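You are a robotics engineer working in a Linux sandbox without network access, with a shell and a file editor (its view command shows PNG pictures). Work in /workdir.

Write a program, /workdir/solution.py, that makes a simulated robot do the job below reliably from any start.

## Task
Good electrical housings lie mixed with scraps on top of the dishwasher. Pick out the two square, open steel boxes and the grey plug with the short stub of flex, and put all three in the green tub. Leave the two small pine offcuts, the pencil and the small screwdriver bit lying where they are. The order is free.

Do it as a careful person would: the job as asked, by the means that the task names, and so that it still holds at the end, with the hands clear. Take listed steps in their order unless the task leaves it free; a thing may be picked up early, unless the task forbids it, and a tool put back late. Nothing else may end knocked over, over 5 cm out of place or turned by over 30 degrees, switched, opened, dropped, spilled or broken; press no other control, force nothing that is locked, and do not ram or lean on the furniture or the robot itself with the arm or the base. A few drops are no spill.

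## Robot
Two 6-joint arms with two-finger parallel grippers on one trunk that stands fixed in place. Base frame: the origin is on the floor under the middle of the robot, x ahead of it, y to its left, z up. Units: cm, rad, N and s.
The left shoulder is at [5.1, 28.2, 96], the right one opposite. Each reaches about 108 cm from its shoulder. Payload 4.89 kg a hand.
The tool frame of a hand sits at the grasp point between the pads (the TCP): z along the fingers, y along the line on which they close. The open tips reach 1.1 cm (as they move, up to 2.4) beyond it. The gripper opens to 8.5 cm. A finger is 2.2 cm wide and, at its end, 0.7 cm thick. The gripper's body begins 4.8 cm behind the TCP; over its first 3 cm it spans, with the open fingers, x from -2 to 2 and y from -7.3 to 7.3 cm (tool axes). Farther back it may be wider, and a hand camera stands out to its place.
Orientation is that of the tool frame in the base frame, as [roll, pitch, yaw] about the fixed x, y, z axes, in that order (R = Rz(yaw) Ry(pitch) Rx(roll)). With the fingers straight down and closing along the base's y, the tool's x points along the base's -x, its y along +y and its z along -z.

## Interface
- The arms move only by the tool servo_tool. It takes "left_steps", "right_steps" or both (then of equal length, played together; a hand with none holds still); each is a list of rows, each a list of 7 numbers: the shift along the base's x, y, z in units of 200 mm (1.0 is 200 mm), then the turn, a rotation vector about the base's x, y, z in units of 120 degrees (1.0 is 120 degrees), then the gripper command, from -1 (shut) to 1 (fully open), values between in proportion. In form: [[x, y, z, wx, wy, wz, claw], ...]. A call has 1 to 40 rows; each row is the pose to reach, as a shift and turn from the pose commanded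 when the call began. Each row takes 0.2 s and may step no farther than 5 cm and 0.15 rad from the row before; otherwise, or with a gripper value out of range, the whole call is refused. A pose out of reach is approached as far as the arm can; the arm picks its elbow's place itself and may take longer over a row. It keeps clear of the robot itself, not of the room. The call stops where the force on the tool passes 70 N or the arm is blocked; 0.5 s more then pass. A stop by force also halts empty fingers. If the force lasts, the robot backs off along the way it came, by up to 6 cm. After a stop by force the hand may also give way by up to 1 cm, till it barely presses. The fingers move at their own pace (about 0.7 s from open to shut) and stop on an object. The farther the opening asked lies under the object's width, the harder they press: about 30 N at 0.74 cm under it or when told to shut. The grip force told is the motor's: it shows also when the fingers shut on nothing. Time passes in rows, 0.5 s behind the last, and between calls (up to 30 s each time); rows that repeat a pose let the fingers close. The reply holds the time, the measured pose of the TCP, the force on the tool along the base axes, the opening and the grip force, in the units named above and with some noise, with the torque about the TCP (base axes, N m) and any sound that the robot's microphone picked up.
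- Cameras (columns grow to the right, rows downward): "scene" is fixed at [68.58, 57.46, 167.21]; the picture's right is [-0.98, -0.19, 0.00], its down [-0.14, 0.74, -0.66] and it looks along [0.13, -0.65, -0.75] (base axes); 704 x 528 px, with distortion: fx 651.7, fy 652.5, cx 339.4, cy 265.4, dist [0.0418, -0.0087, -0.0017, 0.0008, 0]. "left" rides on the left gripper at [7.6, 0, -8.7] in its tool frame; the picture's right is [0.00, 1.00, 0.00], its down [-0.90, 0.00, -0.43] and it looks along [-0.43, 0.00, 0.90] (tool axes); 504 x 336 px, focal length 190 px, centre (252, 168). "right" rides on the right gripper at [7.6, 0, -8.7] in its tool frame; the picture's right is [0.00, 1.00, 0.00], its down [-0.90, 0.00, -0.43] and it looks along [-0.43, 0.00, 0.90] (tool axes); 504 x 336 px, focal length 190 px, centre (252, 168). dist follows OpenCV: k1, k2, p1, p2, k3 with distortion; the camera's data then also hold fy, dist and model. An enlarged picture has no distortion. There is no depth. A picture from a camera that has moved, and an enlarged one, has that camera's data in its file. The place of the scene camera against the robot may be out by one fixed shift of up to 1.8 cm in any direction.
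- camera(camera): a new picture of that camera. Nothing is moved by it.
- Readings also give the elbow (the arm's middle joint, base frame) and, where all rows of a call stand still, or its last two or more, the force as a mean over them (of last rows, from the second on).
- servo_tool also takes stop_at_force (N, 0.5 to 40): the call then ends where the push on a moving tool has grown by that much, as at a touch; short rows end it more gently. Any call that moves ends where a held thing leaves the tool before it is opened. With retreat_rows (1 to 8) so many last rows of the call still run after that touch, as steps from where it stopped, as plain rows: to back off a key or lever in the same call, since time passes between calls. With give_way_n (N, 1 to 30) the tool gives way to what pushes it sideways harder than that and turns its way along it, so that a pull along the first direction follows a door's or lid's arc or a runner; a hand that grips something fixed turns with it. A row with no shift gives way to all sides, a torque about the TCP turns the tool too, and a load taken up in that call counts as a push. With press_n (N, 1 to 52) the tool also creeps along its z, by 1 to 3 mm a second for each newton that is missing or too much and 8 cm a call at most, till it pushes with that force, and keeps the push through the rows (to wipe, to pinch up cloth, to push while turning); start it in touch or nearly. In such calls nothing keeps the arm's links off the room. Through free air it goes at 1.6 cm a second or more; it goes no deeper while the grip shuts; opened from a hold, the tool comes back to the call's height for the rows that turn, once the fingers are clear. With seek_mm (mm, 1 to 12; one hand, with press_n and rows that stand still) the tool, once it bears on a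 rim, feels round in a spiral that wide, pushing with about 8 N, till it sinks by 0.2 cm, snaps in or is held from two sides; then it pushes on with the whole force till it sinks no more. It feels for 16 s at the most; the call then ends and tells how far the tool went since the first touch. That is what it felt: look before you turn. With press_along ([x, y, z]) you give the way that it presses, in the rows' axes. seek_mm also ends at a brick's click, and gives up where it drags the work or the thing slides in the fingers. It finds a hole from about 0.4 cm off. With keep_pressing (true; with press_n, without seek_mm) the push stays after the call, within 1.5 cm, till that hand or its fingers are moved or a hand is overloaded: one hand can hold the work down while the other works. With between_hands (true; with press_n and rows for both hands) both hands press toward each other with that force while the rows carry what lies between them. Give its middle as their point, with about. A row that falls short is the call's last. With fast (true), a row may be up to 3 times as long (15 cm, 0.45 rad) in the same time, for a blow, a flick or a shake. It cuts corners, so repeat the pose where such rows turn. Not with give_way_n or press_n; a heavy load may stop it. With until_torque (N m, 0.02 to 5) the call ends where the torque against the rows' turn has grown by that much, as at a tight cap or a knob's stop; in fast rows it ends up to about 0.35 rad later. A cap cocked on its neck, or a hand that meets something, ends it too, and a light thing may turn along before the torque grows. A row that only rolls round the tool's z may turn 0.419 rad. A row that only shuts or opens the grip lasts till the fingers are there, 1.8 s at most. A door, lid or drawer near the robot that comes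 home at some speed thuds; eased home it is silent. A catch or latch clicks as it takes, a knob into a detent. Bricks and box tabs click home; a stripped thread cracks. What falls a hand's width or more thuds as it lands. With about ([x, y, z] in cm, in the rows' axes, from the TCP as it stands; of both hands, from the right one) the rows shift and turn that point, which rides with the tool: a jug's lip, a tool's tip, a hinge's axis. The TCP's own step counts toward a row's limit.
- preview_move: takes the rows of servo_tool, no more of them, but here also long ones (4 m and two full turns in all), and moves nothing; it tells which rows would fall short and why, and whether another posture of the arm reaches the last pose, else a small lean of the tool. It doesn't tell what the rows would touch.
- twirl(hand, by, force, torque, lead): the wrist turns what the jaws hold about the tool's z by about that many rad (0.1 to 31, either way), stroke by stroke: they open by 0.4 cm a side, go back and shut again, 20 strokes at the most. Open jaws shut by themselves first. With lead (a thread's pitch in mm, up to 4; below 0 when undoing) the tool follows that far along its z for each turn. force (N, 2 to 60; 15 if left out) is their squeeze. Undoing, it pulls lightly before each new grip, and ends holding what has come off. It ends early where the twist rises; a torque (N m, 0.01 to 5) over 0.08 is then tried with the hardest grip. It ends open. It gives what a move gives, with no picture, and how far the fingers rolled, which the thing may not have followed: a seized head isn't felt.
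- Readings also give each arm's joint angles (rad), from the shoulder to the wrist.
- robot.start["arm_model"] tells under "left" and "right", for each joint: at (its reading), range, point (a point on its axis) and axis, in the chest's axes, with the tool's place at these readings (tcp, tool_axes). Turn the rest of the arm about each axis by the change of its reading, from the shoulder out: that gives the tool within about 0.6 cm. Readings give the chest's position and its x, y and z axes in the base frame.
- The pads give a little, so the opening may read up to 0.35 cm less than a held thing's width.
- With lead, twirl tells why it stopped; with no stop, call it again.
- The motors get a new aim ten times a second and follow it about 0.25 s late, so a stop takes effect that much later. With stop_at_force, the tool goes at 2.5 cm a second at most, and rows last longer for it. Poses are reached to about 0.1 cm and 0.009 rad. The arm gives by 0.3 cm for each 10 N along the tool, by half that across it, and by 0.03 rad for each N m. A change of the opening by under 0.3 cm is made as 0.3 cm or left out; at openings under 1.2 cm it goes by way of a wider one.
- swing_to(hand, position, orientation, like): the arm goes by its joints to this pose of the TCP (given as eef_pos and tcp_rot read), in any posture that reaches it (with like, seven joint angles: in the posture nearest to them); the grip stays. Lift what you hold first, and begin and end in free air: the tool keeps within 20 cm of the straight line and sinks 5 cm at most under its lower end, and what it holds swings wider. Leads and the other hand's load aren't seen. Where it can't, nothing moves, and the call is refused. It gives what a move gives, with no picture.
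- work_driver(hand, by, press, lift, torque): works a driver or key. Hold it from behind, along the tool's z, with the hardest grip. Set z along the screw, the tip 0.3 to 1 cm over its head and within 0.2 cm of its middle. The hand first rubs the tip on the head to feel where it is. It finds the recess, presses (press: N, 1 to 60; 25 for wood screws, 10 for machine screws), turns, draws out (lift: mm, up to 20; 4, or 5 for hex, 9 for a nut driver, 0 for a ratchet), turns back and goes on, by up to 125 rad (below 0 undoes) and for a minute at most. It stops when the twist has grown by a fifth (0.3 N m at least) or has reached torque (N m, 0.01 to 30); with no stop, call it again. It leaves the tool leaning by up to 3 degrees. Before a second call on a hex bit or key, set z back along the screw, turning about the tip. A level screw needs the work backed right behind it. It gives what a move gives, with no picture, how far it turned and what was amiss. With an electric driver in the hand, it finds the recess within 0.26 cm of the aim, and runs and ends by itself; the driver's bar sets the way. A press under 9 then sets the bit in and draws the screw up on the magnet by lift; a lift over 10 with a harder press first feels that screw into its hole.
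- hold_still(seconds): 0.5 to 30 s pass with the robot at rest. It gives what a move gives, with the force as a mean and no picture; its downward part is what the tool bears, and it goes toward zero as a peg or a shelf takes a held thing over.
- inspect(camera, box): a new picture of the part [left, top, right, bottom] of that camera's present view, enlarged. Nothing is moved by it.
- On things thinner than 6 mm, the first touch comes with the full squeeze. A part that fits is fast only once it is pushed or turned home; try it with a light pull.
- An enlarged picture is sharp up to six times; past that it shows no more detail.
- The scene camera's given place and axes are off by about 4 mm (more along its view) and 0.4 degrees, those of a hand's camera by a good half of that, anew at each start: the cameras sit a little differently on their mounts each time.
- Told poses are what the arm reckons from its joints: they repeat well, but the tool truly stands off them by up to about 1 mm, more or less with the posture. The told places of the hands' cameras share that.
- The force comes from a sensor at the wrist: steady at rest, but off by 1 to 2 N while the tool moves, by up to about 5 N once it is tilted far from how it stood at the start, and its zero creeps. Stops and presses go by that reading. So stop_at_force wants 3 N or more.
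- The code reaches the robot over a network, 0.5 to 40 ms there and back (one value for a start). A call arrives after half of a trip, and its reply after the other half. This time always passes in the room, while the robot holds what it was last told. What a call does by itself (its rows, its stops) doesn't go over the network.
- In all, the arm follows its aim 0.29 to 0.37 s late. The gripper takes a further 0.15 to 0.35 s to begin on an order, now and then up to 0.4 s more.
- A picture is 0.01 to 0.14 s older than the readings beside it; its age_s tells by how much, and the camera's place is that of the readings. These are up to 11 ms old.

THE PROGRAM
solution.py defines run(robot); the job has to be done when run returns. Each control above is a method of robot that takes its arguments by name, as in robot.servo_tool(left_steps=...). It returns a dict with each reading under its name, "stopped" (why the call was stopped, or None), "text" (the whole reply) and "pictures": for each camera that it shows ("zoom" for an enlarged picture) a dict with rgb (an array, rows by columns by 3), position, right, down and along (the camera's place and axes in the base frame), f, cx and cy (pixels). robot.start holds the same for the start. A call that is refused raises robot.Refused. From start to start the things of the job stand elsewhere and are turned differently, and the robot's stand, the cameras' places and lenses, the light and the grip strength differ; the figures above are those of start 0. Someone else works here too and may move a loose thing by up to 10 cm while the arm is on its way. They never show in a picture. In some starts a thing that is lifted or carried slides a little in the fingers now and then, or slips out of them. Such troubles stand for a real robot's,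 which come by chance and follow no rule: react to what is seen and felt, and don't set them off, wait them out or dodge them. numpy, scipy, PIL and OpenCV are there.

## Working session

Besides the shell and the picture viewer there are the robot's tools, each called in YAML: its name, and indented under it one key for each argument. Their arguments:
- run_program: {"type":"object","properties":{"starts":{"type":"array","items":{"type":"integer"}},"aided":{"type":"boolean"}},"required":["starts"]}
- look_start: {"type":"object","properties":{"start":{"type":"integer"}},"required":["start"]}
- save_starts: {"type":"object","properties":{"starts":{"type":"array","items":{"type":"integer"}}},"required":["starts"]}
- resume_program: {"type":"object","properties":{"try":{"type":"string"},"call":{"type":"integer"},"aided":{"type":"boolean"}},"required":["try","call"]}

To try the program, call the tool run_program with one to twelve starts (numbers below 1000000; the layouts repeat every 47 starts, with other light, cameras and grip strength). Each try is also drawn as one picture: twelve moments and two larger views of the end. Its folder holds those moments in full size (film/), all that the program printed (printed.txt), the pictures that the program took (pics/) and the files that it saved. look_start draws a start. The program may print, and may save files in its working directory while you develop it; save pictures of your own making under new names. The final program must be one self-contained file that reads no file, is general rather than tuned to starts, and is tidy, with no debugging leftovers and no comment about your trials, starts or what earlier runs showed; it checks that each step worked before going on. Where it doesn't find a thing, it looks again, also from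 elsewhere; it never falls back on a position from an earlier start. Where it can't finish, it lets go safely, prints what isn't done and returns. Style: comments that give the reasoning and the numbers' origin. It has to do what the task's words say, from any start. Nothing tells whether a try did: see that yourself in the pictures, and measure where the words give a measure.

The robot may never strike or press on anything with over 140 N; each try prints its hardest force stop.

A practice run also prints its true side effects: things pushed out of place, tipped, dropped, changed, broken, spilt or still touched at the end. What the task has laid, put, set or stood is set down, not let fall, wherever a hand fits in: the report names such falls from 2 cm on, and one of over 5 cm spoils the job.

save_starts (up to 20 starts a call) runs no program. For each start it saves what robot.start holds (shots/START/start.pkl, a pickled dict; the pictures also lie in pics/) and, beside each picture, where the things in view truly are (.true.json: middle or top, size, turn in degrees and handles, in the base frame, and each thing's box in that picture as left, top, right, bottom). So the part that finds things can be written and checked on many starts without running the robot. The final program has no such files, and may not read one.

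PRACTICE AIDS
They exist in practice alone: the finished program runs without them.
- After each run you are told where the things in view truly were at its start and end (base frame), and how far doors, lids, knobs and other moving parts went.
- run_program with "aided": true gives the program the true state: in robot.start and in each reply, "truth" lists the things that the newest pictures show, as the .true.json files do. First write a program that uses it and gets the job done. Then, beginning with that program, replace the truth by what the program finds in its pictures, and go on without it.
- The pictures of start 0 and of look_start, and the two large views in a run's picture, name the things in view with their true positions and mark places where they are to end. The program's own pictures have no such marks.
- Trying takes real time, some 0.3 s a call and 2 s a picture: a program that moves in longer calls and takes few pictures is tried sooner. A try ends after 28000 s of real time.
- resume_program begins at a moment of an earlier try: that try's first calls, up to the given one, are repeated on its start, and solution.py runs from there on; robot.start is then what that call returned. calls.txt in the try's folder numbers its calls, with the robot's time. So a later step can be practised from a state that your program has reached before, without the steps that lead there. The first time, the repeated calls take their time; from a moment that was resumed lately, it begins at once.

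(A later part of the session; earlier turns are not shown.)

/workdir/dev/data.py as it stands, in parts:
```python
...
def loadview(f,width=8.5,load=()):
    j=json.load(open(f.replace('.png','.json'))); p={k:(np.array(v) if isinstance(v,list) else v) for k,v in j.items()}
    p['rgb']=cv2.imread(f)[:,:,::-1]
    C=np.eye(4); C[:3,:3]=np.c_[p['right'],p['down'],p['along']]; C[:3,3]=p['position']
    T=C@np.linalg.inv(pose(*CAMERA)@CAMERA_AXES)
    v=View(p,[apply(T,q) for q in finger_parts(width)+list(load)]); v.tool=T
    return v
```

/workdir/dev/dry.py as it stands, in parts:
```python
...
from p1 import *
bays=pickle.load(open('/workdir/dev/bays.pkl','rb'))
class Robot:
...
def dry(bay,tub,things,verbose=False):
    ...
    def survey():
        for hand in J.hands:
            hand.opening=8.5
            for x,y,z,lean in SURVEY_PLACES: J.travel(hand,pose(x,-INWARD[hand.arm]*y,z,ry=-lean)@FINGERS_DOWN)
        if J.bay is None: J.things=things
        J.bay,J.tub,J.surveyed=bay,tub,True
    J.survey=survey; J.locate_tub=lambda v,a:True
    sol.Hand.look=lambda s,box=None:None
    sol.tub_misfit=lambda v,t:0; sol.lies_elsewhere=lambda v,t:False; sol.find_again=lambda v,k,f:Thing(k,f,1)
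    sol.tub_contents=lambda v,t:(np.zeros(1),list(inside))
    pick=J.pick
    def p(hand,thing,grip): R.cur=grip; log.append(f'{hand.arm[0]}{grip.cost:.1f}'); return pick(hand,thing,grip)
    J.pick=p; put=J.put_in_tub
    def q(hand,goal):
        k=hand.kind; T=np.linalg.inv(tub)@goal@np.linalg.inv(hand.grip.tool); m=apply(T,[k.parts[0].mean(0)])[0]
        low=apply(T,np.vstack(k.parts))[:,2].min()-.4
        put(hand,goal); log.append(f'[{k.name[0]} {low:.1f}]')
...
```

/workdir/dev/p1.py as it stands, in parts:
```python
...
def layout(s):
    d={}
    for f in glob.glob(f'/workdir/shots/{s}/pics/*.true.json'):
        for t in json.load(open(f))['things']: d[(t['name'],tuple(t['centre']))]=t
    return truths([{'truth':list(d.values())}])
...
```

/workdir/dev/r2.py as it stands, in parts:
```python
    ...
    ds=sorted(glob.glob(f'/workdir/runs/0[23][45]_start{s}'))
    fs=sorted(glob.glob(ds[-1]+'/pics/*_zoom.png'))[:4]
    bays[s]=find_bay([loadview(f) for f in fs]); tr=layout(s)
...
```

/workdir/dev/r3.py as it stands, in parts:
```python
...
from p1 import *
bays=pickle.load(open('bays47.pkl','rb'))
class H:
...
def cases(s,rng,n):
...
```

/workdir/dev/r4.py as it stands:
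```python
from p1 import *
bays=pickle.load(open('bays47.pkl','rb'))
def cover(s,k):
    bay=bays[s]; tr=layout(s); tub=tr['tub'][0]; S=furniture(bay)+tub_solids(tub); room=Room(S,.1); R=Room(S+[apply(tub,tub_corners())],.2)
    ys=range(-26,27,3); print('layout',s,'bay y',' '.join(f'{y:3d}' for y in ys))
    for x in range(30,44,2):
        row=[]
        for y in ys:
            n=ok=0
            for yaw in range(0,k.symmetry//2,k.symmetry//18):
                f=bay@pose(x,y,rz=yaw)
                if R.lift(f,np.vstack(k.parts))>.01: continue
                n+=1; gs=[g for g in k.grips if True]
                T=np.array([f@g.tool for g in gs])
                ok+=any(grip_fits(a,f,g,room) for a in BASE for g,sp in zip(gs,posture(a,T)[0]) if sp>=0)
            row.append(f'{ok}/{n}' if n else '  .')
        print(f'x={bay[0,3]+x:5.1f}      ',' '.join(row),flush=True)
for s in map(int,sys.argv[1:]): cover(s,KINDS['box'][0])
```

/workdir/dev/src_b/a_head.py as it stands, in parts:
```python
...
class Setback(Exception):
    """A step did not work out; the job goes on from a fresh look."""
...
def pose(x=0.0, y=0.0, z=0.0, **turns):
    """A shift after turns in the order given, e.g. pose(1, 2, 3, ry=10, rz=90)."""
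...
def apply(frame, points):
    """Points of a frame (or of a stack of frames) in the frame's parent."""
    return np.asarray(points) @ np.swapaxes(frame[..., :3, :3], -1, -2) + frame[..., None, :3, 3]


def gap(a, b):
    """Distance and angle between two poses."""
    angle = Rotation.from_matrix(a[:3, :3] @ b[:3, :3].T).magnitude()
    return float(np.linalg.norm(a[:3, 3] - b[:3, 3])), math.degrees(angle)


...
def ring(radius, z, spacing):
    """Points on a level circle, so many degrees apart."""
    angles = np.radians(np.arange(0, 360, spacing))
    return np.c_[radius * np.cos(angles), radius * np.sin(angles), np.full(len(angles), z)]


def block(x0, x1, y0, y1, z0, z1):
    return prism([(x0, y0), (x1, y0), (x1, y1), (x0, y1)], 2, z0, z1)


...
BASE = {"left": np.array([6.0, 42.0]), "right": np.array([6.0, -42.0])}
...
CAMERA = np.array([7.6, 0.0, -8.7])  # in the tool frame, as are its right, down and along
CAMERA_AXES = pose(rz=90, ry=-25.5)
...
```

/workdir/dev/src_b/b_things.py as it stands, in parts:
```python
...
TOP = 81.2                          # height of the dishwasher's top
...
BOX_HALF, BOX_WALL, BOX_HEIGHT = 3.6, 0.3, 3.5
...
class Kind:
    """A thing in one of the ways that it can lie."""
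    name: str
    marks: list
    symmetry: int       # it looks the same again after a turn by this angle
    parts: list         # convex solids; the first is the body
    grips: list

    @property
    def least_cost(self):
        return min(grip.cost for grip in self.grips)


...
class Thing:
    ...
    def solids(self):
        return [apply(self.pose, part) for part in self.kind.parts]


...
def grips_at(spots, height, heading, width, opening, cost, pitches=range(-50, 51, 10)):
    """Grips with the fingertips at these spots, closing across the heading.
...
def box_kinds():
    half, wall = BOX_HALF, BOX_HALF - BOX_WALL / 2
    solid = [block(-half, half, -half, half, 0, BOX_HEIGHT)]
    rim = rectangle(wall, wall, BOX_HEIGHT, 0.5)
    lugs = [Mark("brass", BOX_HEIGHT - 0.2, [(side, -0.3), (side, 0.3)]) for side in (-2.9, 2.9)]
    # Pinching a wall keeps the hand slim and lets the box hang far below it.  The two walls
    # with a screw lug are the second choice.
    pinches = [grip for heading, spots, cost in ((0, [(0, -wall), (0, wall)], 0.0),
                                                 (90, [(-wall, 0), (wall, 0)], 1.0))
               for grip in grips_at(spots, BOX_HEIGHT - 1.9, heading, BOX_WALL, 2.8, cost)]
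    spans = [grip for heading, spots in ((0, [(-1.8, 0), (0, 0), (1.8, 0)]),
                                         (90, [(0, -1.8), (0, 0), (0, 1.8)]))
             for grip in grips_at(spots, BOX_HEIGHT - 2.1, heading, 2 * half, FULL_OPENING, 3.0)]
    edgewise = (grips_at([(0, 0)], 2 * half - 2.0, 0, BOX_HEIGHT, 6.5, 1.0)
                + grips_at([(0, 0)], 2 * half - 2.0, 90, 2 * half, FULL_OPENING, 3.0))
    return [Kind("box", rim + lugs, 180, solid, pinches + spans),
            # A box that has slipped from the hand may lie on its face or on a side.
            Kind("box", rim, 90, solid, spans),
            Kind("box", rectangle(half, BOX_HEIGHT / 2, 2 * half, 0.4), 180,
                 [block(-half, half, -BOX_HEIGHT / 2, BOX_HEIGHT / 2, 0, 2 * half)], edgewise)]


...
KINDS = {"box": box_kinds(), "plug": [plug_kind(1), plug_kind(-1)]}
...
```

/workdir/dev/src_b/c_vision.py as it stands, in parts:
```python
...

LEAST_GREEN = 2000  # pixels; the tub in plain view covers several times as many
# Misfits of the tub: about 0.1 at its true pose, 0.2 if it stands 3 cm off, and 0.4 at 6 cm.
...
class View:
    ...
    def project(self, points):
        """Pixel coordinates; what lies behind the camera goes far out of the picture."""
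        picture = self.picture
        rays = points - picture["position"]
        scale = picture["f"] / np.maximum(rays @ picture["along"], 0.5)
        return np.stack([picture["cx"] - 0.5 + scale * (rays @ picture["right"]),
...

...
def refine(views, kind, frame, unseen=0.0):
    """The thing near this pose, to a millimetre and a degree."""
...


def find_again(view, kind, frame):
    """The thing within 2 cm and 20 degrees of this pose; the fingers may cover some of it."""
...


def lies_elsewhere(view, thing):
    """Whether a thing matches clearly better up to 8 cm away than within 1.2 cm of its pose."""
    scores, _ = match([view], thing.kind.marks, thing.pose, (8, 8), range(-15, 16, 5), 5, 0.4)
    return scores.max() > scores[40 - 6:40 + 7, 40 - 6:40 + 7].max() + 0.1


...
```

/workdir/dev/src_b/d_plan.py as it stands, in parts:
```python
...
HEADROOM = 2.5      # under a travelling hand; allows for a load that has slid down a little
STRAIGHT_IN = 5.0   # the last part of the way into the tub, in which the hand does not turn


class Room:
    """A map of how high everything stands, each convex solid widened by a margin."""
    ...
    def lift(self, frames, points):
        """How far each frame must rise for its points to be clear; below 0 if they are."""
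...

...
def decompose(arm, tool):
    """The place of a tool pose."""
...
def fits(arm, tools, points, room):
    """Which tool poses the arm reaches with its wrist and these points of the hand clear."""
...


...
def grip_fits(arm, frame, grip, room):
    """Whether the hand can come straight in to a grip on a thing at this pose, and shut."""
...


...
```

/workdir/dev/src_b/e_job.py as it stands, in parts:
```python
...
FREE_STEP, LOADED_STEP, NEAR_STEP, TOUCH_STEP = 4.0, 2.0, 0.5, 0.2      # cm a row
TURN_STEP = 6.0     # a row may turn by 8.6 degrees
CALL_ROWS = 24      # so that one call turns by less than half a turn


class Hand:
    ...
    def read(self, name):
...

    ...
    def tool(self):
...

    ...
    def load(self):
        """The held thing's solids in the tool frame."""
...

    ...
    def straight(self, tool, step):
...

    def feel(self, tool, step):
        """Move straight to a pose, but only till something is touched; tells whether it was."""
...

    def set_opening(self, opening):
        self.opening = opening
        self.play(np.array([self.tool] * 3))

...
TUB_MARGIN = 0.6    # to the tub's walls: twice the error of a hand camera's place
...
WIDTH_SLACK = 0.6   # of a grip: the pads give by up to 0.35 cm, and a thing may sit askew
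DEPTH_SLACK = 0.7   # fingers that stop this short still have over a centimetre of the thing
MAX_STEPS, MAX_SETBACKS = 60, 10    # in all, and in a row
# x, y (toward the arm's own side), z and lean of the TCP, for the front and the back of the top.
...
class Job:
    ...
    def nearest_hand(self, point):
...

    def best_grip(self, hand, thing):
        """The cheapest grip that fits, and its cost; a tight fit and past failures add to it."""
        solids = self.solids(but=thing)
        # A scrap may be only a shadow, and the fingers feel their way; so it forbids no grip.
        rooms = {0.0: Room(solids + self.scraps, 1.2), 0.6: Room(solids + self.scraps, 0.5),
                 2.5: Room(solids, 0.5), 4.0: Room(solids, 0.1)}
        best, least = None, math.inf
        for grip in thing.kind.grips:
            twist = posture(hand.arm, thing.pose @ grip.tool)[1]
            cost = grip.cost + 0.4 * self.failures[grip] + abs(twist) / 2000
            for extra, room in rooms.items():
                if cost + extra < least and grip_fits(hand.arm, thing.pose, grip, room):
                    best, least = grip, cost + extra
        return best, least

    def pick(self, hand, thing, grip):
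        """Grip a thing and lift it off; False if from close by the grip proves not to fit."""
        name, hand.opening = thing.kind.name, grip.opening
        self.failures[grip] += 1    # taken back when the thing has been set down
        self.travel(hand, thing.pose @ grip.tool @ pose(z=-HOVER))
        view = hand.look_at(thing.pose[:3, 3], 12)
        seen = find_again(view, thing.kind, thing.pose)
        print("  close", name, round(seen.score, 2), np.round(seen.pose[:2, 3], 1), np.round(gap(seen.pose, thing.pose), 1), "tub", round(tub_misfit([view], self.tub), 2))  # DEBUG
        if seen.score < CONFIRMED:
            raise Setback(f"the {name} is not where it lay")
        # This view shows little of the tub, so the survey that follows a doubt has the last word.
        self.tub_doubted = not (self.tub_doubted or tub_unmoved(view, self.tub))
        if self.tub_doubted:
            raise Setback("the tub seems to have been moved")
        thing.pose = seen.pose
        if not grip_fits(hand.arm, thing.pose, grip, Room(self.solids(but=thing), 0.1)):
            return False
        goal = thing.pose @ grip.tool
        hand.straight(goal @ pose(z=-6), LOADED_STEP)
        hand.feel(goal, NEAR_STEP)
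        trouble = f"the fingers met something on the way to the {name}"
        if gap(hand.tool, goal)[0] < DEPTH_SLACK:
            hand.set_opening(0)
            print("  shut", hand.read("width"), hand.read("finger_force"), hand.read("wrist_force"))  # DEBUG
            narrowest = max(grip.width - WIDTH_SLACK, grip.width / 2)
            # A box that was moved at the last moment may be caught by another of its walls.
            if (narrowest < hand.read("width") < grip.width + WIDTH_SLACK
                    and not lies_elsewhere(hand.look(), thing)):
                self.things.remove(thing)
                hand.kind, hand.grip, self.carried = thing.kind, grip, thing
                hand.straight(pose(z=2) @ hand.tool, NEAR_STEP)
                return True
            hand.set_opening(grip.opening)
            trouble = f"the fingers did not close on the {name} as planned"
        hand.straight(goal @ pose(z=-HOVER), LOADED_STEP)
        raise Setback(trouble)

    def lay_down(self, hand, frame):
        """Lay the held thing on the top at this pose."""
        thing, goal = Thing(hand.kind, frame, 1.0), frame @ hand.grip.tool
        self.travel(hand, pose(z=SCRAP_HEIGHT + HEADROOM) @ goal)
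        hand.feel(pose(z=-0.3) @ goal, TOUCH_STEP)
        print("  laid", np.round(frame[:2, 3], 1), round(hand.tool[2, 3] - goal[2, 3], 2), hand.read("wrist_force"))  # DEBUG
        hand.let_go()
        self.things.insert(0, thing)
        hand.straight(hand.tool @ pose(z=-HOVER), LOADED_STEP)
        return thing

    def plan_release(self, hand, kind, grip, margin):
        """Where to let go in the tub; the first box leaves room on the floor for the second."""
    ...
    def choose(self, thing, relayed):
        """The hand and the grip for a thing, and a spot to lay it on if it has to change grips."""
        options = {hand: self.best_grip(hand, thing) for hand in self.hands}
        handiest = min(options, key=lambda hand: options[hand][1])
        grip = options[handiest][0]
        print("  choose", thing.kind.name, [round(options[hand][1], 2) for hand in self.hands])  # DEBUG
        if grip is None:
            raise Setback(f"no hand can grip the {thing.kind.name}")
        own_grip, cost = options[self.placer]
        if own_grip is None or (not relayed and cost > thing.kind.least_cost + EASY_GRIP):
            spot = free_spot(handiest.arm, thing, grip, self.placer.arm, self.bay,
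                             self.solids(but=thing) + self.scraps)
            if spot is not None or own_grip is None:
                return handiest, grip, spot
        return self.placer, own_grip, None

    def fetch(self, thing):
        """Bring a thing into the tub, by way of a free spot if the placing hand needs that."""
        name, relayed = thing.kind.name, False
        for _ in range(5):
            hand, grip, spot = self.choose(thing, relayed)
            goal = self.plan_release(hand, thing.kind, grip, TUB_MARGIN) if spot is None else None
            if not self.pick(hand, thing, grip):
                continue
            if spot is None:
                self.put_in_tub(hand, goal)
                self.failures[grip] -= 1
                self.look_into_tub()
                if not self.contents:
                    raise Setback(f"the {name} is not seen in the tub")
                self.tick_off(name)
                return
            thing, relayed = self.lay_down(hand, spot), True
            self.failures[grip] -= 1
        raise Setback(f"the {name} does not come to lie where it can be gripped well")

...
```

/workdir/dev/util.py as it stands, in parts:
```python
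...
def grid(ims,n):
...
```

```bash
cd /workdir; python - <<'E'
def sub(f,a,b):
    s=open(f).read(); assert s.count(a)==1,(f,a,s.count(a)); open(f,'w').write(s.replace(a,b))
B,D,E='src/b_things.py','src/d_plan.py','src/e_job.py'
sub(B,'''    grips: list

''','''    grips: list
    hooks: list = ()    # where the shut fingers can catch it to slide it along

''')
sub(B,'''    return [Kind("box", rim + lugs, 180, solid, pinches + spans),
''','''    # Shut fingers dipped just behind the rim need not line up with the walls, so they can lean
    # straight along the arm, and reach up to 4 cm further than a grip.
    hooks = [hook for heading, (x, y, _) in zip(range(0, 360, 10), ring(1.0, 0, 10))
             for hook in grips_at([(x, y)], BOX_HEIGHT - 0.5, heading, 0, 0, 0.0, (50, 55))]
    return [Kind("box", rim + lugs, 180, solid, pinches + spans, hooks),
''')
sub(D,'''in which the hand does not turn
''','''in which the hand does not turn
SLIDE = 7.0         # what a hook reaches beyond a grip, and 3 cm for its play in the box
''')
open(D,'a').write('''

def clearest_slide(arm, thing, solids):
    """A shift toward an arm's base, within 40 degrees, along which a thing meets the least."""
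    x, y = BASE[arm] - thing.pose[:2, 3]
    room, underside = Room(solids, 1.0), thing.kind.parts[0] * [1, 1, 0] + [0, 0, 0.1]
    ways = [np.array([pose(*SLIDE * part * np.array([math.cos(heading), math.sin(heading)]))
                      for part in np.linspace(0.1, 1, 10)])
            for heading in math.atan2(y, x) + np.radians([0, -20, 20, -40, 40])]
    return min(ways, key=lambda way: (room.lift(way @ thing.pose, underside) > 0).sum())[-1]
''')
sub(E,'''DEPTH_SLACK = 0.7   # fingers that stop this short still have over a centimetre of the thing
''','')
sub(E,'''less than half a turn
''','''less than half a turn
DEPTH_SLACK = 0.7   # fingers that stop this short still have over a centimetre of the thing
''')
sub(E,'''    def set_opening(self, opening):
''','''    def come_in(self, tool):
        """Move along the fingers to a pose, the last part by feel; tells whether it got there."""
        self.straight(tool @ pose(z=-6), LOADED_STEP)
        self.feel(tool, NEAR_STEP)
        return gap(self.tool, tool)[0] < DEPTH_SLACK

    def set_opening(self, opening):
''')
sub(E,'def best_grip(self, hand, thing):','def best_grip(self, hand, thing, grips):')
sub(E,'        for grip in thing.kind.grips:\n            twist','        for grip in grips:\n            twist')
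sub(E,'self.best_grip(hand, thing) for hand','self.best_grip(hand, thing, thing.kind.grips) for hand')
sub(E,'''    def pick(self, hand, thing, grip):
        """Grip a thing and lift it off; False if from close by the grip proves not to fit."""
''','''    def aim(self, hand, thing, grip):
        """Stand before a grip and measure the thing from there; tells whether it still fits."""
''')
sub(E,'''        if not grip_fits(hand.arm, thing.pose, grip, Room(self.solids(but=thing), 0.1)):
            return False
        goal = thing.pose @ grip.tool
        hand.straight(goal @ pose(z=-6), LOADED_STEP)
        hand.feel(goal, NEAR_STEP)
        trouble = f"the fingers met something on the way to the {name}"
        if gap(hand.tool, goal)[0] < DEPTH_SLACK:
''','''        return grip_fits(hand.arm, thing.pose, grip, Room(self.solids(but=thing), 0.1))

    def pick(self, hand, thing, grip):
        """Grip a thing that the hand is aimed at, and lift it off."""
        name, goal = thing.kind.name, thing.pose @ grip.tool
        trouble = f"the fingers met something on the way to the {name}"
        if hand.come_in(goal):
''')
sub(E,'''                hand.straight(pose(z=2) @ hand.tool, NEAR_STEP)
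                return True
''','''                hand.straight(pose(z=2) @ hand.tool, NEAR_STEP)
                return
''')
sub(E,'''    def lay_down(self, hand, frame):
''','''    def draw_near(self, thing):
        """Slide a thing toward the robot, if a hook reaches it."""
        hand = self.nearest_hand(thing.pose[:3, 3])
        hook = self.best_grip(hand, thing, thing.kind.hooks)[0]
        if hook is not None and self.aim(hand, thing, hook):
            if hand.come_in(thing.pose @ hook.tool):
                slide = clearest_slide(hand.arm, thing, self.solids(but=thing) + self.scraps)
                print("  hooked", np.round(hand.tool[:3, 3], 1), np.round(slide[:2, 3], 1), hand.read("wrist_force"))  # DEBUG
                hand.feel(slide @ hand.tool, NEAR_STEP)
                print("  slid", np.round(hand.tool[:3, 3], 1), hand.read("wrist_force"))  # DEBUG
            hand.straight(pose(z=BOX_HEIGHT) @ hand.tool @ pose(z=-3), NEAR_STEP)   # off the rim

    def lay_down(self, hand, frame):
''')
sub(E,'''        if grip is None:
            raise Setback(f"no hand can grip the {thing.kind.name}")
''','''        if grip is None:
            return None, None, None
''')
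sub(E,'''            goal = self.plan_release(hand, thing.kind, grip, TUB_MARGIN) if spot is None else None
            if not self.pick(hand, thing, grip):
                continue
''','''            if grip is None:
                self.draw_near(thing)
                raise Setback(f"no hand could grip the {name} where it lay")
            goal = self.plan_release(hand, thing.kind, grip, TUB_MARGIN) if spot is None else None
            if not self.aim(hand, thing, grip):
                continue
            self.pick(hand, thing, grip)
''')
E
tail -30 src/d_plan.py | cat -A | grep -c '^\$$'; tail -22 src/d_plan.py; head -3 src/e_job.py; bash dev/build.sh; cd dev; sed -i 's/ok+=any(grip_fits(a,f,g,room) for a in BASE for g,sp in zip(gs,posture(a,T)\[0\]) if sp>=0)/ok+=any(grip_fits(a,f,g,room) for a in BASE for g,sp in zip(gs,posture(a,T)[0]) if sp>=0)/; s/gs=\[g for g in k.grips if True\]/gs=k.hooks+k.grips/' r4.py;  export OMP_NUM_THREADS=1; (timeout 560 python r4.py 40 > n0.txt &  timeout 560 python r4.py 16 > n1.txt; wait); cat n0.txt n1.txt
```

```text
3
    costs = (distance + 0.3 * np.linalg.norm(frames[:, :2, 3] - thing.pose[:2, 3], axis=1)
             + 0.02 * np.abs(twist - posture(arm, thing.pose @ grip.tool)[1]))
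    underside = np.vstack(thing.kind.parts + [[(0, 0, 0)]]) * [1, 1, 0] + [0, 0, 0.1]
    for margin, effort in ((3.0, 0.0), (1.5, 0.0), (1.5, 1.0), (0.6, 1.5)):
        easy = [other for other in thing.kind.grips if other.cost <= thing.kind.least_cost + effort]
        room = Room(solids, min(margin, 1.2))
        free = (Room(solids, margin).lift(frames, underside) <= 0) & (spare >= 0) & (distance < 100)
        for frame in frames[free][np.argsort(costs[free])]:
            if (grip_fits(arm, frame, grip, room)
                    and any(grip_fits(taker, frame, other, room) for other in easy)):
                return frame
    return None


def clearest_slide(arm, thing, solids):
    """A shift toward an arm's base, within 40 degrees, along which a thing meets the least."""
    x, y = BASE[arm] - thing.pose[:2, 3]
    room, underside = Room(solids, 1.0), thing.kind.parts[0] * [1, 1, 0] + [0, 0, 0.1]
    ways = [np.array([pose(*SLIDE * part * np.array([math.cos(heading), math.sin(heading)]))
                      for part in np.linspace(0.1, 1, 10)])
            for heading in math.atan2(y, x) + np.radians([0, -20, 20, -40, 40])]
    return min(ways, key=lambda way: (room.lift(way @ thing.pose, underside) > 0).sum())[-1]

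# ---------------------------------------------------------------------------- moving

layout 40 bay y -26 -23 -20 -17 -14 -11  -8  -5  -2   1   4   7  10  13  16  19  22  25
x=101.2         . 9/9 9/9 9/9 9/9 9/9 9/9 9/9 9/9 9/9 9/9 3/3   .   .   .   .   .   .
x=103.2         . 9/9 9/9 9/9 9/9 9/9 9/9 9/9 9/9 9/9 9/9 3/3   .   .   .   .   .   .
x=105.2         . 9/9 9/9 9/9 9/9 9/9 9/9 9/9 9/9 9/9 9/9 5/5   .   .   .   .   .   .
x=107.2         . 9/9 9/9 9/9 9/9 9/9 9/9 9/9 9/9 9/9 9/9 7/7   .   .   .   .   .   .
x=109.2         . 9/9 9/9 9/9 9/9 9/9 9/9 9/9 9/9 9/9 0/9 0/9   .   .   .   .   .   .
x=111.2         . 9/9 9/9 9/9 9/9 9/9 9/9 9/9 0/9 0/9 0/9 0/9   .   .   .   .   .   .
x=113.2         . 1/1 1/1 1/1 1/1 0/1 0/1 0/1 0/1 0/1 0/1 0/1   .   .   .   .   .   .
layout 16 bay y -26 -23 -20 -17 -14 -11  -8  -5  -2   1   4   7  10  13  16  19  22  25
x= 96.5       1/1 9/9 9/9 9/9 9/9 9/9 9/9 9/9 9/9 9/9   .   .   .   .   .   .   .   .
x= 98.5       1/1 9/9 9/9 9/9 9/9 9/9 9/9 9/9 9/9 9/9   .   .   .   .   .   .   .   .
x=100.5       1/1 9/9 9/9 9/9 9/9 9/9 9/9 9/9 9/9 9/9   .   .   .   .   .   .   .   .
x=102.5       1/1 9/9 9/9 9/9 9/9 9/9 9/9 9/9 9/9 9/9   .   .   .   .   .   .   .   .
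x=104.5       1/1 9/9 9/9 9/9 9/9 9/9 9/9 9/9 9/9 9/9   .   .   .   .   .   .   .   .
x=106.5       1/1 9/9 9/9 9/9 9/9 9/9 9/9 9/9 9/9 9/9   .   .   .   .   .   .   .   .
x=108.5       1/1 1/1 1/1 1/1 1/1 1/1 1/1 0/1 0/1 0/1   .   .   .   .   .   .   .   .
```

run_program:
  starts: [40]

```text
start 40: the program ran to its end; ended at 266 s after 107 calls; force stops 0; side effects: none; picture: runs/038_start40/film.png
truly, at the start (base frame, cm): single steel back box middle [85.1, 14.8, 82.9], turned -121.0 degrees; green tub middle [106.9, 12.2, 88.4], turned 9.0 degrees; single steel back box middle [102.5, -13.5, 82.9], turned -102.0 degrees; plug with a flex stub middle [78.7, -23.0, 82.4], turned -176.0 degrees
truly, at the end (base frame, cm): single steel back box middle [111.1, 10.5, 83.3], turned 98.0 degrees; green tub middle [107.1, 11.2, 88.4], turned 9.0 degrees; single steel back box middle [103.7, 8.9, 83.3], turned 8.0 degrees; plug with a flex stub middle [108.5, 10.6, 86.6], turned 95.0 degrees
truly, parts that move: built-in dishwasher program dial turns from 0 (shut) to 240 (open) degrees: 0 at the start, 0 to 0 on the way, 0 at the end; top peninsula drawer slides from 0 (shut) to 400 (open) mm: 0 at the start, 0 to 0 on the way, 0 at the end; built-in dishwasher door turns from 0 (shut) to 88 (open) degrees: -0 at the start, -0 to -0 on the way, -0 at the end
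Both boxes and the plug are in the tub.
```

resume_program:
  try: "035_start40"
  call: 38

```text
start 40: the program ran to its end; ended at 600 s after 193 calls; force stops 0; side effects: none; picture: runs/039_start40/film.png
truly, at the start (base frame, cm): single steel back box middle [85.1, 14.8, 82.9], turned -121.0 degrees; green tub middle [106.9, 12.2, 88.4], turned 9.0 degrees; single steel back box middle [102.5, -13.5, 82.9], turned -102.0 degrees; plug with a flex stub middle [78.7, -23.0, 82.4], turned -176.0 degrees
truly, at the end (base frame, cm): single steel back box middle [110.0, 12.6, 83.3], turned 122.0 degrees; green tub middle [106.8, 12.2, 88.4], turned 9.0 degrees; single steel back box middle [103.0, 11.1, 85.4], turned 5.0 degrees; plug with a flex stub middle [106.9, 12.6, 85.1], turned -77.0 degrees
truly, parts that move: built-in dishwasher program dial turns from 0 (shut) to 240 (open) degrees: 0 at the start, 0 to 0 on the way, 0 at the end; top peninsula drawer slides from 0 (shut) to 400 (open) mm: 0 at the start, 0 to 0 on the way, 0 at the end; built-in dishwasher door turns from 0 (shut) to 88 (open) degrees: -0 at the start, -0 to -0 on the way, -0 at the end
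Looking again, as no hand could grip the box where it lay.
Looking again, as no hand could grip the box where it lay.
Looking again, as no hand could grip the box where it lay.
Looking again, as the fingers met something on the way to the box.
Not done. Not known to be in the tub: box.
```

```bash
cd /workdir; ls runs | tail -4; cut -c1-220 runs/038_start40/debug.txt; echo; cut -c1-220 $(ls -d runs/* | tail -1)/debug.txt
```

```text
035_start45
035_start46
038_start40
039_start40
  tub [106.8  12.1] 0.05
  found [('b0', 0.89, 85, 15), ('b0', 0.84, 102, -14), ('b1', 0.85, 85, 15), ('b1', 0.78, 102, -14), ('b2', 0.36, 99, -12), ('p0', 0.87, 80, -26), ('p1', 0.55, 80, -26), ('p1', 0.34, 85, 15)]
  tub [107.1  12.3] 0.03
  choose box [np.float64(1.01), np.float64(0.03)]
  close box 0.89 [85.  14.5] [0.2 1. ] tub 0.04
  shut 0.28 36.0 [-0.7, 0.6, 0.7]
  entry 0.08
  in tub lowest 6.6 short -0.0 False [105.  13.  96.  -8. -39. -76.] [-1.7, -0.3, -2.7]
  tub [107.3  11.6] 0.02
The box is in the tub.
  choose box [np.float64(1.54), inf]
  close box 0.95 [102.4 -13.8] [0.4 1. ] tub 0.0
  choose box [np.float64(2.01), inf]
  close box 0.94 [102.1 -13.3] [0.6 1. ] tub 0.0
  shut 0.28 36.0 [1.1, -0.8, 1.0]
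  laid [84.7 11.7] 0.07 [0.4, -0.3, 1.3]
  choose box [np.float64(1.04), np.float64(0.03)]
  close box 0.88 [84.8 11.9] [0.1 1. ] tub 0.04
  shut 0.28 35.9 [-0.2, 0.4, 0.4]
  entry 0.06
  in tub lowest 5.5 short -0.0 False [104.   9.  94. -17. -34.   2.] [-1.8, -0.4, -2.4]
  tub [107.3  11.4] 0.02
The box is in the tub.
  choose plug [np.float64(0.0), np.float64(2.02)]
  close plug 0.92 [ 79.8 -26.3] [0.2 0. ] tub 0.0
  shut 5.0 40.3 [1.2, -0.2, 0.9]
  laid [79.  -8.4] 0.04 [0.4, -0.1, 1.7]
  choose plug [np.float64(0.03), np.float64(0.01)]
  close plug 0.91 [79.1 -8.8] [0.4 0. ] tub 0.0
  shut 5.0 40.4 [-0.3, 0.3, 0.4]
  entry 0.1
  in tub lowest 12.0 short 0.0 False [104.  12.  98. -17. -35. -79.] [-1.7, -0.8, -2.1]
  tub [107.3  11.4] 0.02
The plug is in the tub.
  tub [107.   11.1] 0.05
  found []
Both boxes and the plug are in the tub.

  tub [106.8  12.1] 0.05
  found [('b0', 0.81, 110, -11), ('b1', 0.74, 110, -11), ('b1', 0.35, 107, -10), ('b2', 0.31, 74, 19), ('p0', 0.86, 79, -26), ('p1', 0.59, 80, -26)]
  tub [107.   12.3] 0.03
  choose box [inf, inf]
  close box 0.88 [109.4 -10.6] [0.7 1. ] tub 0.04
Looking again, as no hand could grip the box where it lay.
  tub [106.9  12.1] 0.05
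  found [('b0', 0.81, 111, -11), ('b1', 0.73, 111, -11), ('b2', 0.32, 74, 21), ('p0', 0.84, 79, -26), ('p1', 0.57, 80, -26)]
  choose box [inf, inf]
  close box 0.83 [109.8 -10.7] [0.7 0. ] tub 0.02
Looking again, as no hand could grip the box where it lay.
  tub [106.9  12.3] 0.05
  found [('b0', 0.75, 110, -11), ('b1', 0.67, 111, -11), ('p0', 0.8, 80, -26), ('p1', 0.48, 80, -26)]
  choose box [inf, inf]
  close box 0.73 [110.  -10.9] [0.5 1. ] tub 0.01
  hooked [107.5 -12.3  86.3] [-6.7 -2. ] [1.4, -0.2, -0.1]
  slid [100.8 -14.3  86.4] [3.0, -0.1, 2.0]
Looking again, as no hand could grip the box where it lay.
  tub [106.9  12.3] 0.05
  found [('b0', 0.84, 104, -13), ('b1', 0.79, 104, -13), ('p0', 0.8, 80, -26), ('p1', 0.48, 80, -26)]
  choose plug [np.float64(0.0), np.float64(2.02)]
  close plug 0.92 [ 79.8 -26.3] [0.3 0. ] tub 0.0
  shut 5.0 40.2 [0.9, -0.1, 0.3]
  laid [78.8 -8.2] 0.06 [0.4, -0.6, 1.1]
  choose plug [np.float64(0.01), np.float64(0.03)]
  close plug 0.92 [78.9 -8.7] [0.4 2. ] tub 0.0
  choose plug [np.float64(0.08), np.float64(0.53)]
  close plug 0.9 [78.9 -8.5] [0.1 2. ] tub 0.0
  shut 5.08 40.3 [-0.7, 0.0, -0.5]
  entry 0.03
  in tub lowest 8.6 short 0.1 False [107.  14.  97. -21. -41. -77.] [-1.6, -0.3, -2.4]
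  tub [107.   12.3] 0.03
The plug is in the tub.
  choose box [np.float64(2.03), inf]
  close box 0.9 [104.5 -13.1] [0.4 1. ] tub 0.04
Looking again, as the fingers met something on the way to the box.
  tub [106.9  12.1] 0.05
  found [('b0', 0.87, 105, -12), ('b1', 0.82, 105, -13), ('b2', 0.31, 74, 19), ('b2', 0.34, 102, -11)]
  choose box [np.float64(2.06), inf]
  close box 0.94 [104.9 -12.3] [0.4 1. ] tub 0.0
  shut 0.28 36.1 [1.8, -0.8, 0.2]
  laid [84.8 11.8] -0.01 [0.8, -1.3, 0.9]
  choose box [np.float64(0.53), np.float64(0.04)]
  close box 0.89 [84.7 11.8] [0.1 1. ] tub 0.01
  shut 0.28 36.1 [-0.3, 0.8, 0.8]
  entry 0.03
  in tub lowest 5.3 short -0.0 False [103.   9.  94. -18. -31.   4.] [-1.7, 0.0, -2.2]
  tub [106.9  12.3] 0.03
The box is in the tub.
  tub [106.7  12.1] 0.05
  found [('b2', 0.31, 74, 19)]
  found []
  found []
  found []
  found []
  found [('b1', 0.36, 67, -30), ('b2', 0.52, 67, -28)]
  found [('b1', 0.38, 68, 18), ('b2', 0.31, 67, 17)]
  found []
  found []
  found []
  found []
  found [('b1', 0.36, 67, -30), ('b2', 0.47, 68, -28)]
  found [('b1', 0.37, 68, 18)]
  found []
  found []
  found []
  found []
  found [('b1', 0.36, 67, -30), ('b2', 0.47, 68, -28), ('b2', 0.32, 66, -35)]
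  found [('b1', 0.42, 68, 18), ('b2', 0.32, 67, 19)]
Not done. Not known to be in the tub: box.
```

```bash
cd /workdir; ls runs/039_start40/pics | grep png | tr '\n' ' ' | cut -c1-700; echo; sed -n 36,100p runs/039_start40/calls.txt | tr '\n' ';'; grep -n "def draw_near" -A14 src/e_job.py
```

```text
054_zoom.png 057_zoom.png 061_zoom.png 063_zoom.png 066_zoom.png 070_zoom.png 076_zoom.png 079_zoom.png 082_zoom.png 085_zoom.png 089_zoom.png 095_zoom.png 097_zoom.png 101_zoom.png 103_zoom.png 107_zoom.png 114_zoom.png 116_zoom.png 120_zoom.png 122_zoom.png 126_zoom.png 130_right.png 141_zoom.png 143_zoom.png 148_left.png 152_left.png 153_left.png 162_zoom.png 166_zoom.png 171_zoom.png 173_zoom.png 177_zoom.png 179_zoom.png 182_zoom.png 187_right.png 197_zoom.png 201_left.png 206_left.png 207_left.png 214_zoom.png 218_zoom.png 220_zoom.png 223_zoom.png 225_zoom.png 228_zoom.png 230_zoom.png 233_zoom.png 235_zoom.png 237_zoom.png 241_zoom.png 243_zoom.png 245_zoom.png 248_zoom.png 250_zoom.

36 96.7 s servo_tool;37 98.3 s servo_tool;38 100.4 s servo_tool;39 103.1 s servo_tool;40 103.1 s inspect;41 105.0 s servo_tool;42 105.0 s inspect;43 108.7 s servo_tool;44 111.5 s servo_tool;45 111.6 s inspect;46 113.5 s servo_tool;47 113.5 s inspect;48 130.8 s servo_tool;49 130.8 s inspect;50 138.8 s servo_tool;51 143.5 s servo_tool;52 143.5 s inspect;53 145.1 s servo_tool;54 148.2 s servo_tool;55 151.5 s servo_tool;56 154.6 s servo_tool;57 154.6 s inspect;58 156.5 s servo_tool;59 156.6 s inspect;60 160.3 s servo_tool;61 163.1 s servo_tool;62 163.2 s inspect;63 165.1 s servo_tool;64 165.1 s inspect;65 178.6 s servo_tool;66 182.9 s servo_tool;67 182.9 s inspect;68 184.2 s servo_tool;69 187.3 s servo_tool;70 190.6 s servo_tool;71 193.8 s servo_tool;72 193.9 s inspect;73 195.8 s servo_tool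;74 195.8 s inspect;75 199.4 s servo_tool;76 202.5 s servo_tool;77 202.5 s inspect;78 204.4 s servo_tool;79 204.4 s inspect;80 215.8 s servo_tool;81 220.1 s servo_tool;82 220.1 s inspect;83 221.6 s servo_tool;84 225.1 s servo_tool;85 228.9 s servo_tool;86 232.2 s servo_tool;87 235.3 s servo_tool;88 235.3 s inspect;89 237.2 s servo_tool;90 237.2 s inspect;91 240.9 s servo_tool;92 243.8 s servo_tool;93 243.8 s inspect;94 245.7 s servo_tool;95 245.7 s inspect;96 261.2 s servo_tool;97 264.5 s servo_tool;98 264.5 s inspect;99 266.2 s servo_tool;100 269.6 s servo_tool;337:    def draw_near(self, thing):
338-        """Slide a thing toward the robot, if a hook reaches it."""
339-        hand = self.nearest_hand(thing.pose[:3, 3])
340-        hook = self.best_grip(hand, thing, thing.kind.hooks)[0]
341-        if hook is not None and self.aim(hand, thing, hook):
342-            if hand.come_in(thing.pose @ hook.tool):
343-                slide = clearest_slide(hand.arm, thing, self.solids(but=thing) + self.scraps)
344-                print("  hooked", np.round(hand.tool[:3, 3], 1), np.round(slide[:2, 3], 1), hand.read("wrist_force"))  # DEBUG
345-                hand.feel(slide @ hand.tool, NEAR_STEP)
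346-                print("  slid", np.round(hand.tool[:3, 3], 1), hand.read("wrist_force"))  # DEBUG
347-            hand.straight(pose(z=BOX_HEIGHT) @ hand.tool @ pose(z=-3), NEAR_STEP)   # off the rim
348-
349-    def lay_down(self, hand, frame):
350-        """Lay the held thing on the top at this pose."""
351-        thing, goal = Thing(hand.kind, frame, 1.0), frame @ hand.grip.tool
```

```bash
cd /workdir/dev; cat > r5.py <<'E'
from p1 import *
from util import grid
k=KINDS['box'][0]; ims=[]
for n,truth in (('070',pose(110.6,-10.6,TOP,rz=-100)),('089',pose(110.6,-10.6,TOP,rz=-100)),('107',pose(110.6,-10.6,TOP,rz=-100)),('166',pose(104.5,-13,TOP,rz=-100))):
    v=loadview(f'/workdir/runs/039_start40/pics/{n}_zoom.png',0 if n<'120' else 2.8)
    t=find_again(v,k,truth); print(n,np.round(t.pose[:2,3],2),round(np.degrees(np.arctan2(t.pose[1,0],t.pose[0,0]))),round(t.score,2),'cam',np.round(v.picture['position'],1),np.round(v.picture['along'],2),np.round(decompose('right',v.tool)))
    im=cv2.resize(v.picture['rgb'][:,:,::-1].copy(),None,fx=1.5,fy=1.5,interpolation=cv2.INTER_CUBIC)
    for T,c in ((truth,(0,255,0)),(t.pose,(0,0,255))):
        for p in v.project(apply(T,block(-3.6,3.6,-3.6,3.6,0,3.5))): cv2.circle(im,tuple(np.round((p+.5)*1.5).astype(int).tolist()),1,c,-1)
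    ims.append(im)
cv2.imwrite('v.png',grid(ims,2))
E
OMP_NUM_THREADS=1 python r5.py
```

```text
070 [109.46 -10.7 ] -100 0.88 cam [ 87.9 -14.2  93. ] [ 0.96  0.15 -0.25] [ 99. -12.  93.   8. -49.   9.]
089 [109.86 -10.77] -101 0.84 cam [ 89.4 -18.3  92.9] [ 0.91  0.33 -0.26] [100. -14.  93.  17. -47.  20.]
107 [109.94 -10.89] -100 0.71 cam [ 91.2 -22.2  93. ] [ 0.83  0.5  -0.25] [101. -16.  93.  26. -43.  31.]
166 [104.51 -13.07] -111 0.89 cam [ 93.6 -29.4  95.1] [ 0.35  0.84 -0.42] [ 98. -19.  93.  36. -15.  67.]
```

View /workdir/dev/v.png

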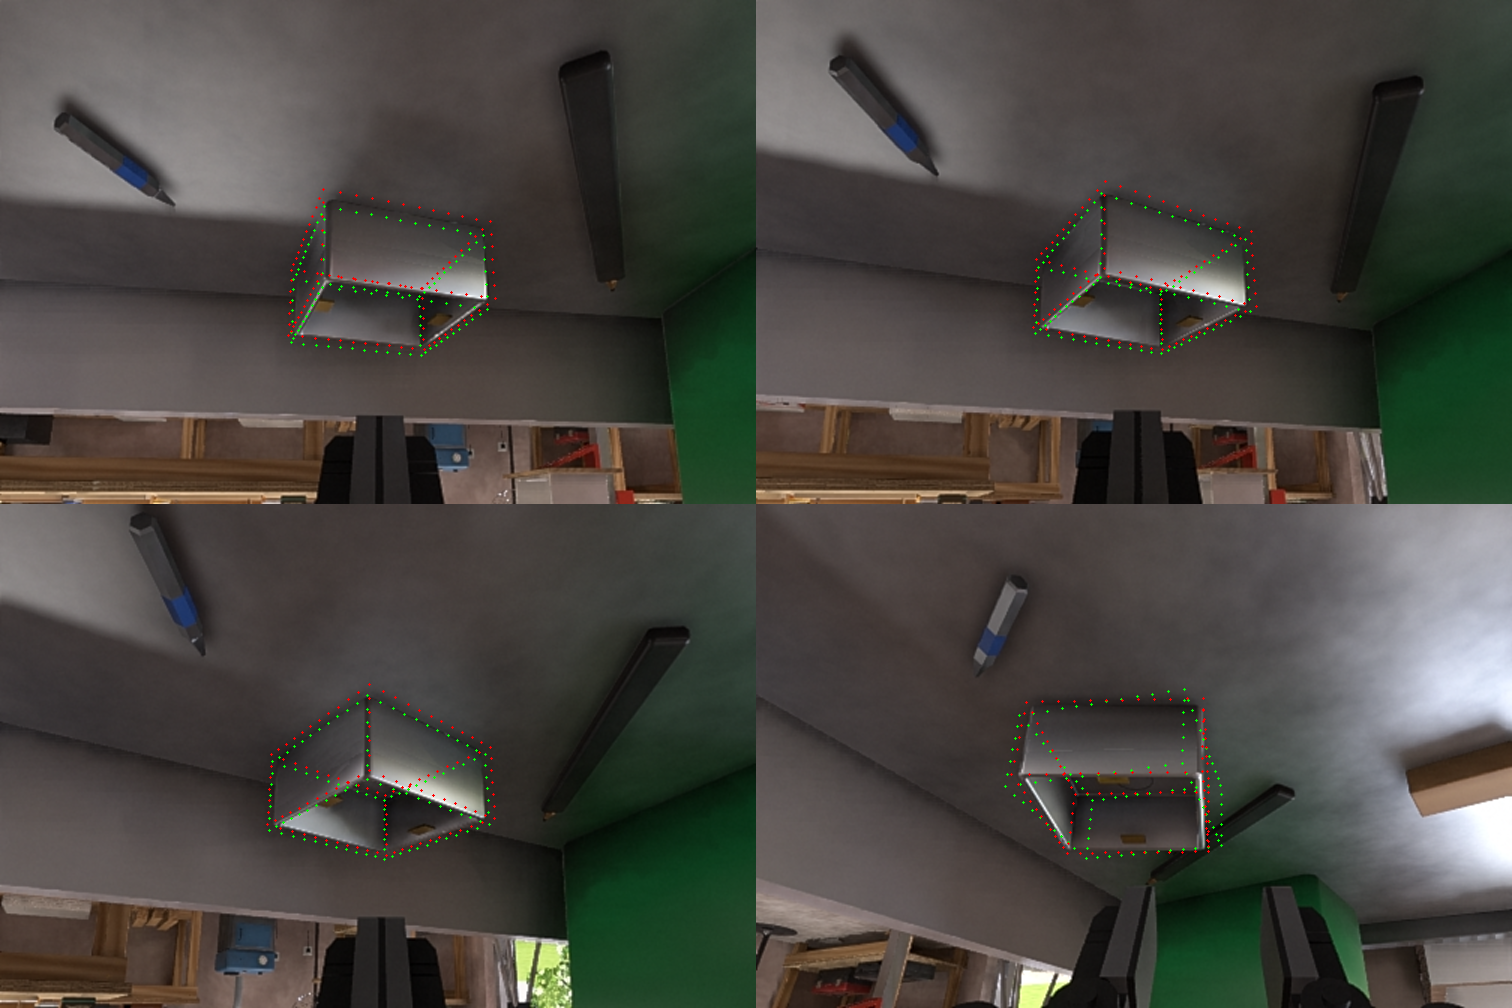

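```bash
cd /workdir/dev; cat > r6.py <<'E'
from p1 import *
k=KINDS['box'][0]; rows=[]
ds=sorted(glob.glob('/workdir/runs/024_*')+glob.glob('/workdir/runs/033_*')+glob.glob('/workdir/runs/03[45]_*'))
for d in ds[int(sys.argv[1])::2]:
    s=int(d.split('start')[1])%47; tr=layout(s); fs=sorted(glob.glob(d+'/pics/*_zoom.png'))
    V=[loadview(f) for f in fs[:4]]
    for b in tr['box']:
        sv=refine(V,k,b)
        if sv.score<.55: continue
        for f in fs[4:]:
            j=json.load(open(f.replace('.png','.json'))); C=np.eye(4); C[:3,:3]=np.c_[j['right'],j['down'],j['along']]; C[:3,3]=j['position']
            T=C@np.linalg.inv(pose(*CAMERA)@CAMERA_AXES); p=apply(np.linalg.inv(T),[b[:3,3]])[0]
            if np.hypot(p[0],p[1])<5.5 and 10<p[2]<17:
                c=find_again(loadview(f,2.8),k,sv.pose)
                if c.score<.55: break
                ray=b[:3,3]+[0,0,3.5]-C[:3,3]; u=ray*[1,1,0]; e=np.degrees(np.arctan2(-ray[2],np.linalg.norm(u))); u/=np.linalg.norm(u)
                es,ec=(sv.pose[:3,3]-b[:3,3])@u,(c.pose[:3,3]-b[:3,3])@u; w=np.sin(np.radians(e))**2
                print(f'{e:.0f} {es:+.2f} {ec:+.2f} {es+w*(ec-es):+.2f} {d[14:]}',flush=True); break
E
export OMP_NUM_THREADS=1; (timeout 560 python r6.py 0 > n0.txt &  timeout 560 python r6.py 1 > n1.txt; wait); cat n0.txt n1.txt | sort -n | python -c "
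import sys,numpy as np
L=[l.split() for l in sys.stdin]; A=np.array([[float(x) for x in l[:4]] for l in L])
for l in L:
    if float(l[0])<50: print(*l)
for lo,hi in((0,40),(40,60),(60,91)):
    m=(A[:,0]>=lo)&(A[:,0]<hi); print(lo,hi,m.sum(),'mean',A[m,1:].mean(0).round(2),'rms survey/close/blend',np.sqrt((A[m,1:]**2).mean(0)).round(2),'max',abs(A[m,1:]).max(0))"
```

```text
28 +0.33 +0.32 +0.33 033_start110
36 -0.31 -0.39 -0.34 024_start23
37 -0.05 -0.18 -0.10 034_start30
37 -0.06 -0.08 -0.06 034_start34
37 -0.08 +0.51 +0.14 034_start31
37 -0.10 -0.13 -0.11 035_start43
37 -0.14 -0.30 -0.20 035_start46
47 +0.00 -0.02 -0.01 035_start41
47 +0.00 -0.02 -0.01 035_start45
47 +0.04 +0.12 +0.09 033_start55
47 +0.20 -0.30 -0.07 033_start76
47 +0.26 +0.24 +0.25 024_start24
47 -0.05 +0.05 +0.00 033_start102
47 -0.08 +0.39 +0.17 024_start29
47 -0.15 -0.05 -0.10 034_start38
47 -0.17 +0.12 -0.02 034_start32
47 -0.17 -0.53 -0.36 033_start67
47 -0.32 -0.37 -0.34 035_start40
0 40 7 mean [-0.06 -0.04 -0.05] rms survey/close/blend [0.19 0.31 0.21] max [0.33 0.51 0.34]
40 60 24 mean [-0.04 -0.09 -0.08] rms survey/close/blend [0.2  0.25 0.21] max [0.53 0.53 0.45]
60 91 47 mean [-0.01 -0.17 -0.15] rms survey/close/blend [0.2  0.27 0.24] max [0.54 0.55 0.5 ]
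```

```bash
cd /workdir; python - <<'E'
def sub(f,a,b):
    s=open(f).read(); assert s.count(a)==1,(f,a,s.count(a)); open(f,'w').write(s.replace(a,b))
C,E='src/c_vision.py','src/e_job.py'
sub(C,'''def lies_elsewhere(view, thing):
''','''def corrected(view, before, seen):
    """A pose as seen anew, less the change of distance that the view's own error can explain.

    A leaning hand sees the top at a slant, which turns a small error into a large distance.
    """
    *level, down = before[:3, 3] - view.picture["position"]
    away, doubt = level / np.linalg.norm(level), CAMERA_ERROR * np.linalg.norm(level) / -down
    return pose(*away * np.clip((before - seen)[:2, 3] @ away, -doubt, doubt)) @ seen


def lies_elsewhere(view, thing):
''')
sub(C,'''LEAST_GREEN = 2000''','''CAMERA_ERROR = 0.4  # of a hand camera's place, its axes and the arm together, at 25 cm
LEAST_GREEN = 2000''')
sub(E,'        thing.pose = seen.pose\n','        thing.pose = corrected(view, thing.pose, seen.pose)\n')
sub('dev/dry.py',"sol.tub_misfit=lambda v,t:0;","sol.corrected=lambda v,a,b:b; sol.tub_misfit=lambda v,t:0;")
sub('dev/dry.py',"bays.pkl","bays47.pkl")
E
bash dev/build.sh; cd dev; cat > r7.py <<'E'
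from dry import *
from r3 import cases
n=0
for s in list(range(int(sys.argv[1]),47,2)):
    rng=np.random.default_rng(s); L=[c for c in cases(s,rng,20) if c[0]==3]
    who,bay,tub,things=max(L,key=lambda c:math.dist(BASE['left'],c[2][:2,3])); r=min(math.dist(b,tub[:2,3]) for b in BASE.values())
    if r<104: continue
    m,log,hits,rows=dry(bay,tub,things)
    print('FAIL' if m else 'ok  ',s,f'tub {tub[0,3]:.0f},{tub[1,3]:.0f} r {r:.1f}',log,hits or '',flush=True)
E
export OMP_NUM_THREADS=1; (timeout 560 python r7.py 0 > n0.txt 2>&1 &  timeout 560 python r7.py 1 > n1.txt 2>&1; wait); cat n0.txt n1.txt | cut -c1-260
```

```text
ok   0 tub 107,8 r 106.7 l0.0 [b 5.8] r0.5 l0.0 [b 5.8] l0.5 [p 12.5] 
ok   12 tub 107,10 r 106.1 l0.0 [b 5.9] r0.5 l0.0 [b 6.4] l1.0 [p 10.5] 
ok   40 tub 107,6 r 107.5 l0.0 [b 8.5] r2.0 l0.0 [b 6.2] r0.0 l0.0 [p 10.0] 
ok   44 tub 104,-3 r 105.3 r0.5 [b 6.6] r0.0 [b 5.6] r0.0 [p 7.7] 
ok   13 tub 104,2 r 106.0 l0.0 [b 6.4] r0.0 l0.0 [b 6.5] l1.0 [p 9.8] 
ok   15 tub 108,16 r 105.4 l0.0 [b 6.9] r0.5 l0.0 [b 5.3] l0.5 [p 11.3] 
ok   17 tub 108,11 r 106.3 l0.0 [b 7.2] r0.5 l0.0 [b 7.0] l1.5 [p 12.1] 
ok   19 tub 111,13 r 108.9 l0.0 [b 8.0] l1.5 [b 9.3] r2.5 l0.0 [p 10.4] 
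ok   25 tub 105,9 r 104.2 l0.0 [b 5.2] l0.0 [b 6.5] l0.0 [p 8.5] 
ok   27 tub 109,7 r 108.8 l0.0 [b 9.1] r0.5 l0.0 [b 7.8] r3.5 l0.0 [p 10.3] [('hit', 0.1, -17.6, [83.0, 1.0, 84.0]), ('hit', 0.1, -17.6, [83.0, 1.0, 84.0]), ('hit', 0.1, -17.6, [83.0, 1.0, 84.0])]
```

resume_program:
  try: "035_start40"
  call: 38

```text
start 40: the program ran to its end; ended at 473 s after 145 calls; force stops 0; side effects: none; picture: runs/040_start40/film.png
truly, at the start (base frame, cm): single steel back box middle [85.1, 14.8, 82.9], turned -121.0 degrees; green tub middle [106.9, 12.2, 88.4], turned 9.0 degrees; single steel back box middle [102.5, -13.5, 82.9], turned -102.0 degrees; plug with a flex stub middle [78.7, -23.0, 82.4], turned -176.0 degrees
truly, at the end (base frame, cm): single steel back box middle [110.0, 12.6, 83.3], turned 122.0 degrees; green tub middle [106.9, 12.2, 88.4], turned 9.0 degrees; single steel back box middle [103.0, 11.1, 85.3], turned 11.0 degrees; plug with a flex stub middle [110.2, 12.2, 87.9], turned 66.0 degrees
truly, parts that move: built-in dishwasher program dial turns from 0 (shut) to 240 (open) degrees: 0 at the start, 0 to 0 on the way, 0 at the end; top peninsula drawer slides from 0 (shut) to 400 (open) mm: 0 at the start, 0 to 0 on the way, 0 at the end; built-in dishwasher door turns from 0 (shut) to 88 (open) degrees: -0 at the start, -0 to -0 on the way, -0 at the end
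Looking again, as no hand could grip the box where it lay.
Not done. Not known to be in the tub: box.
```

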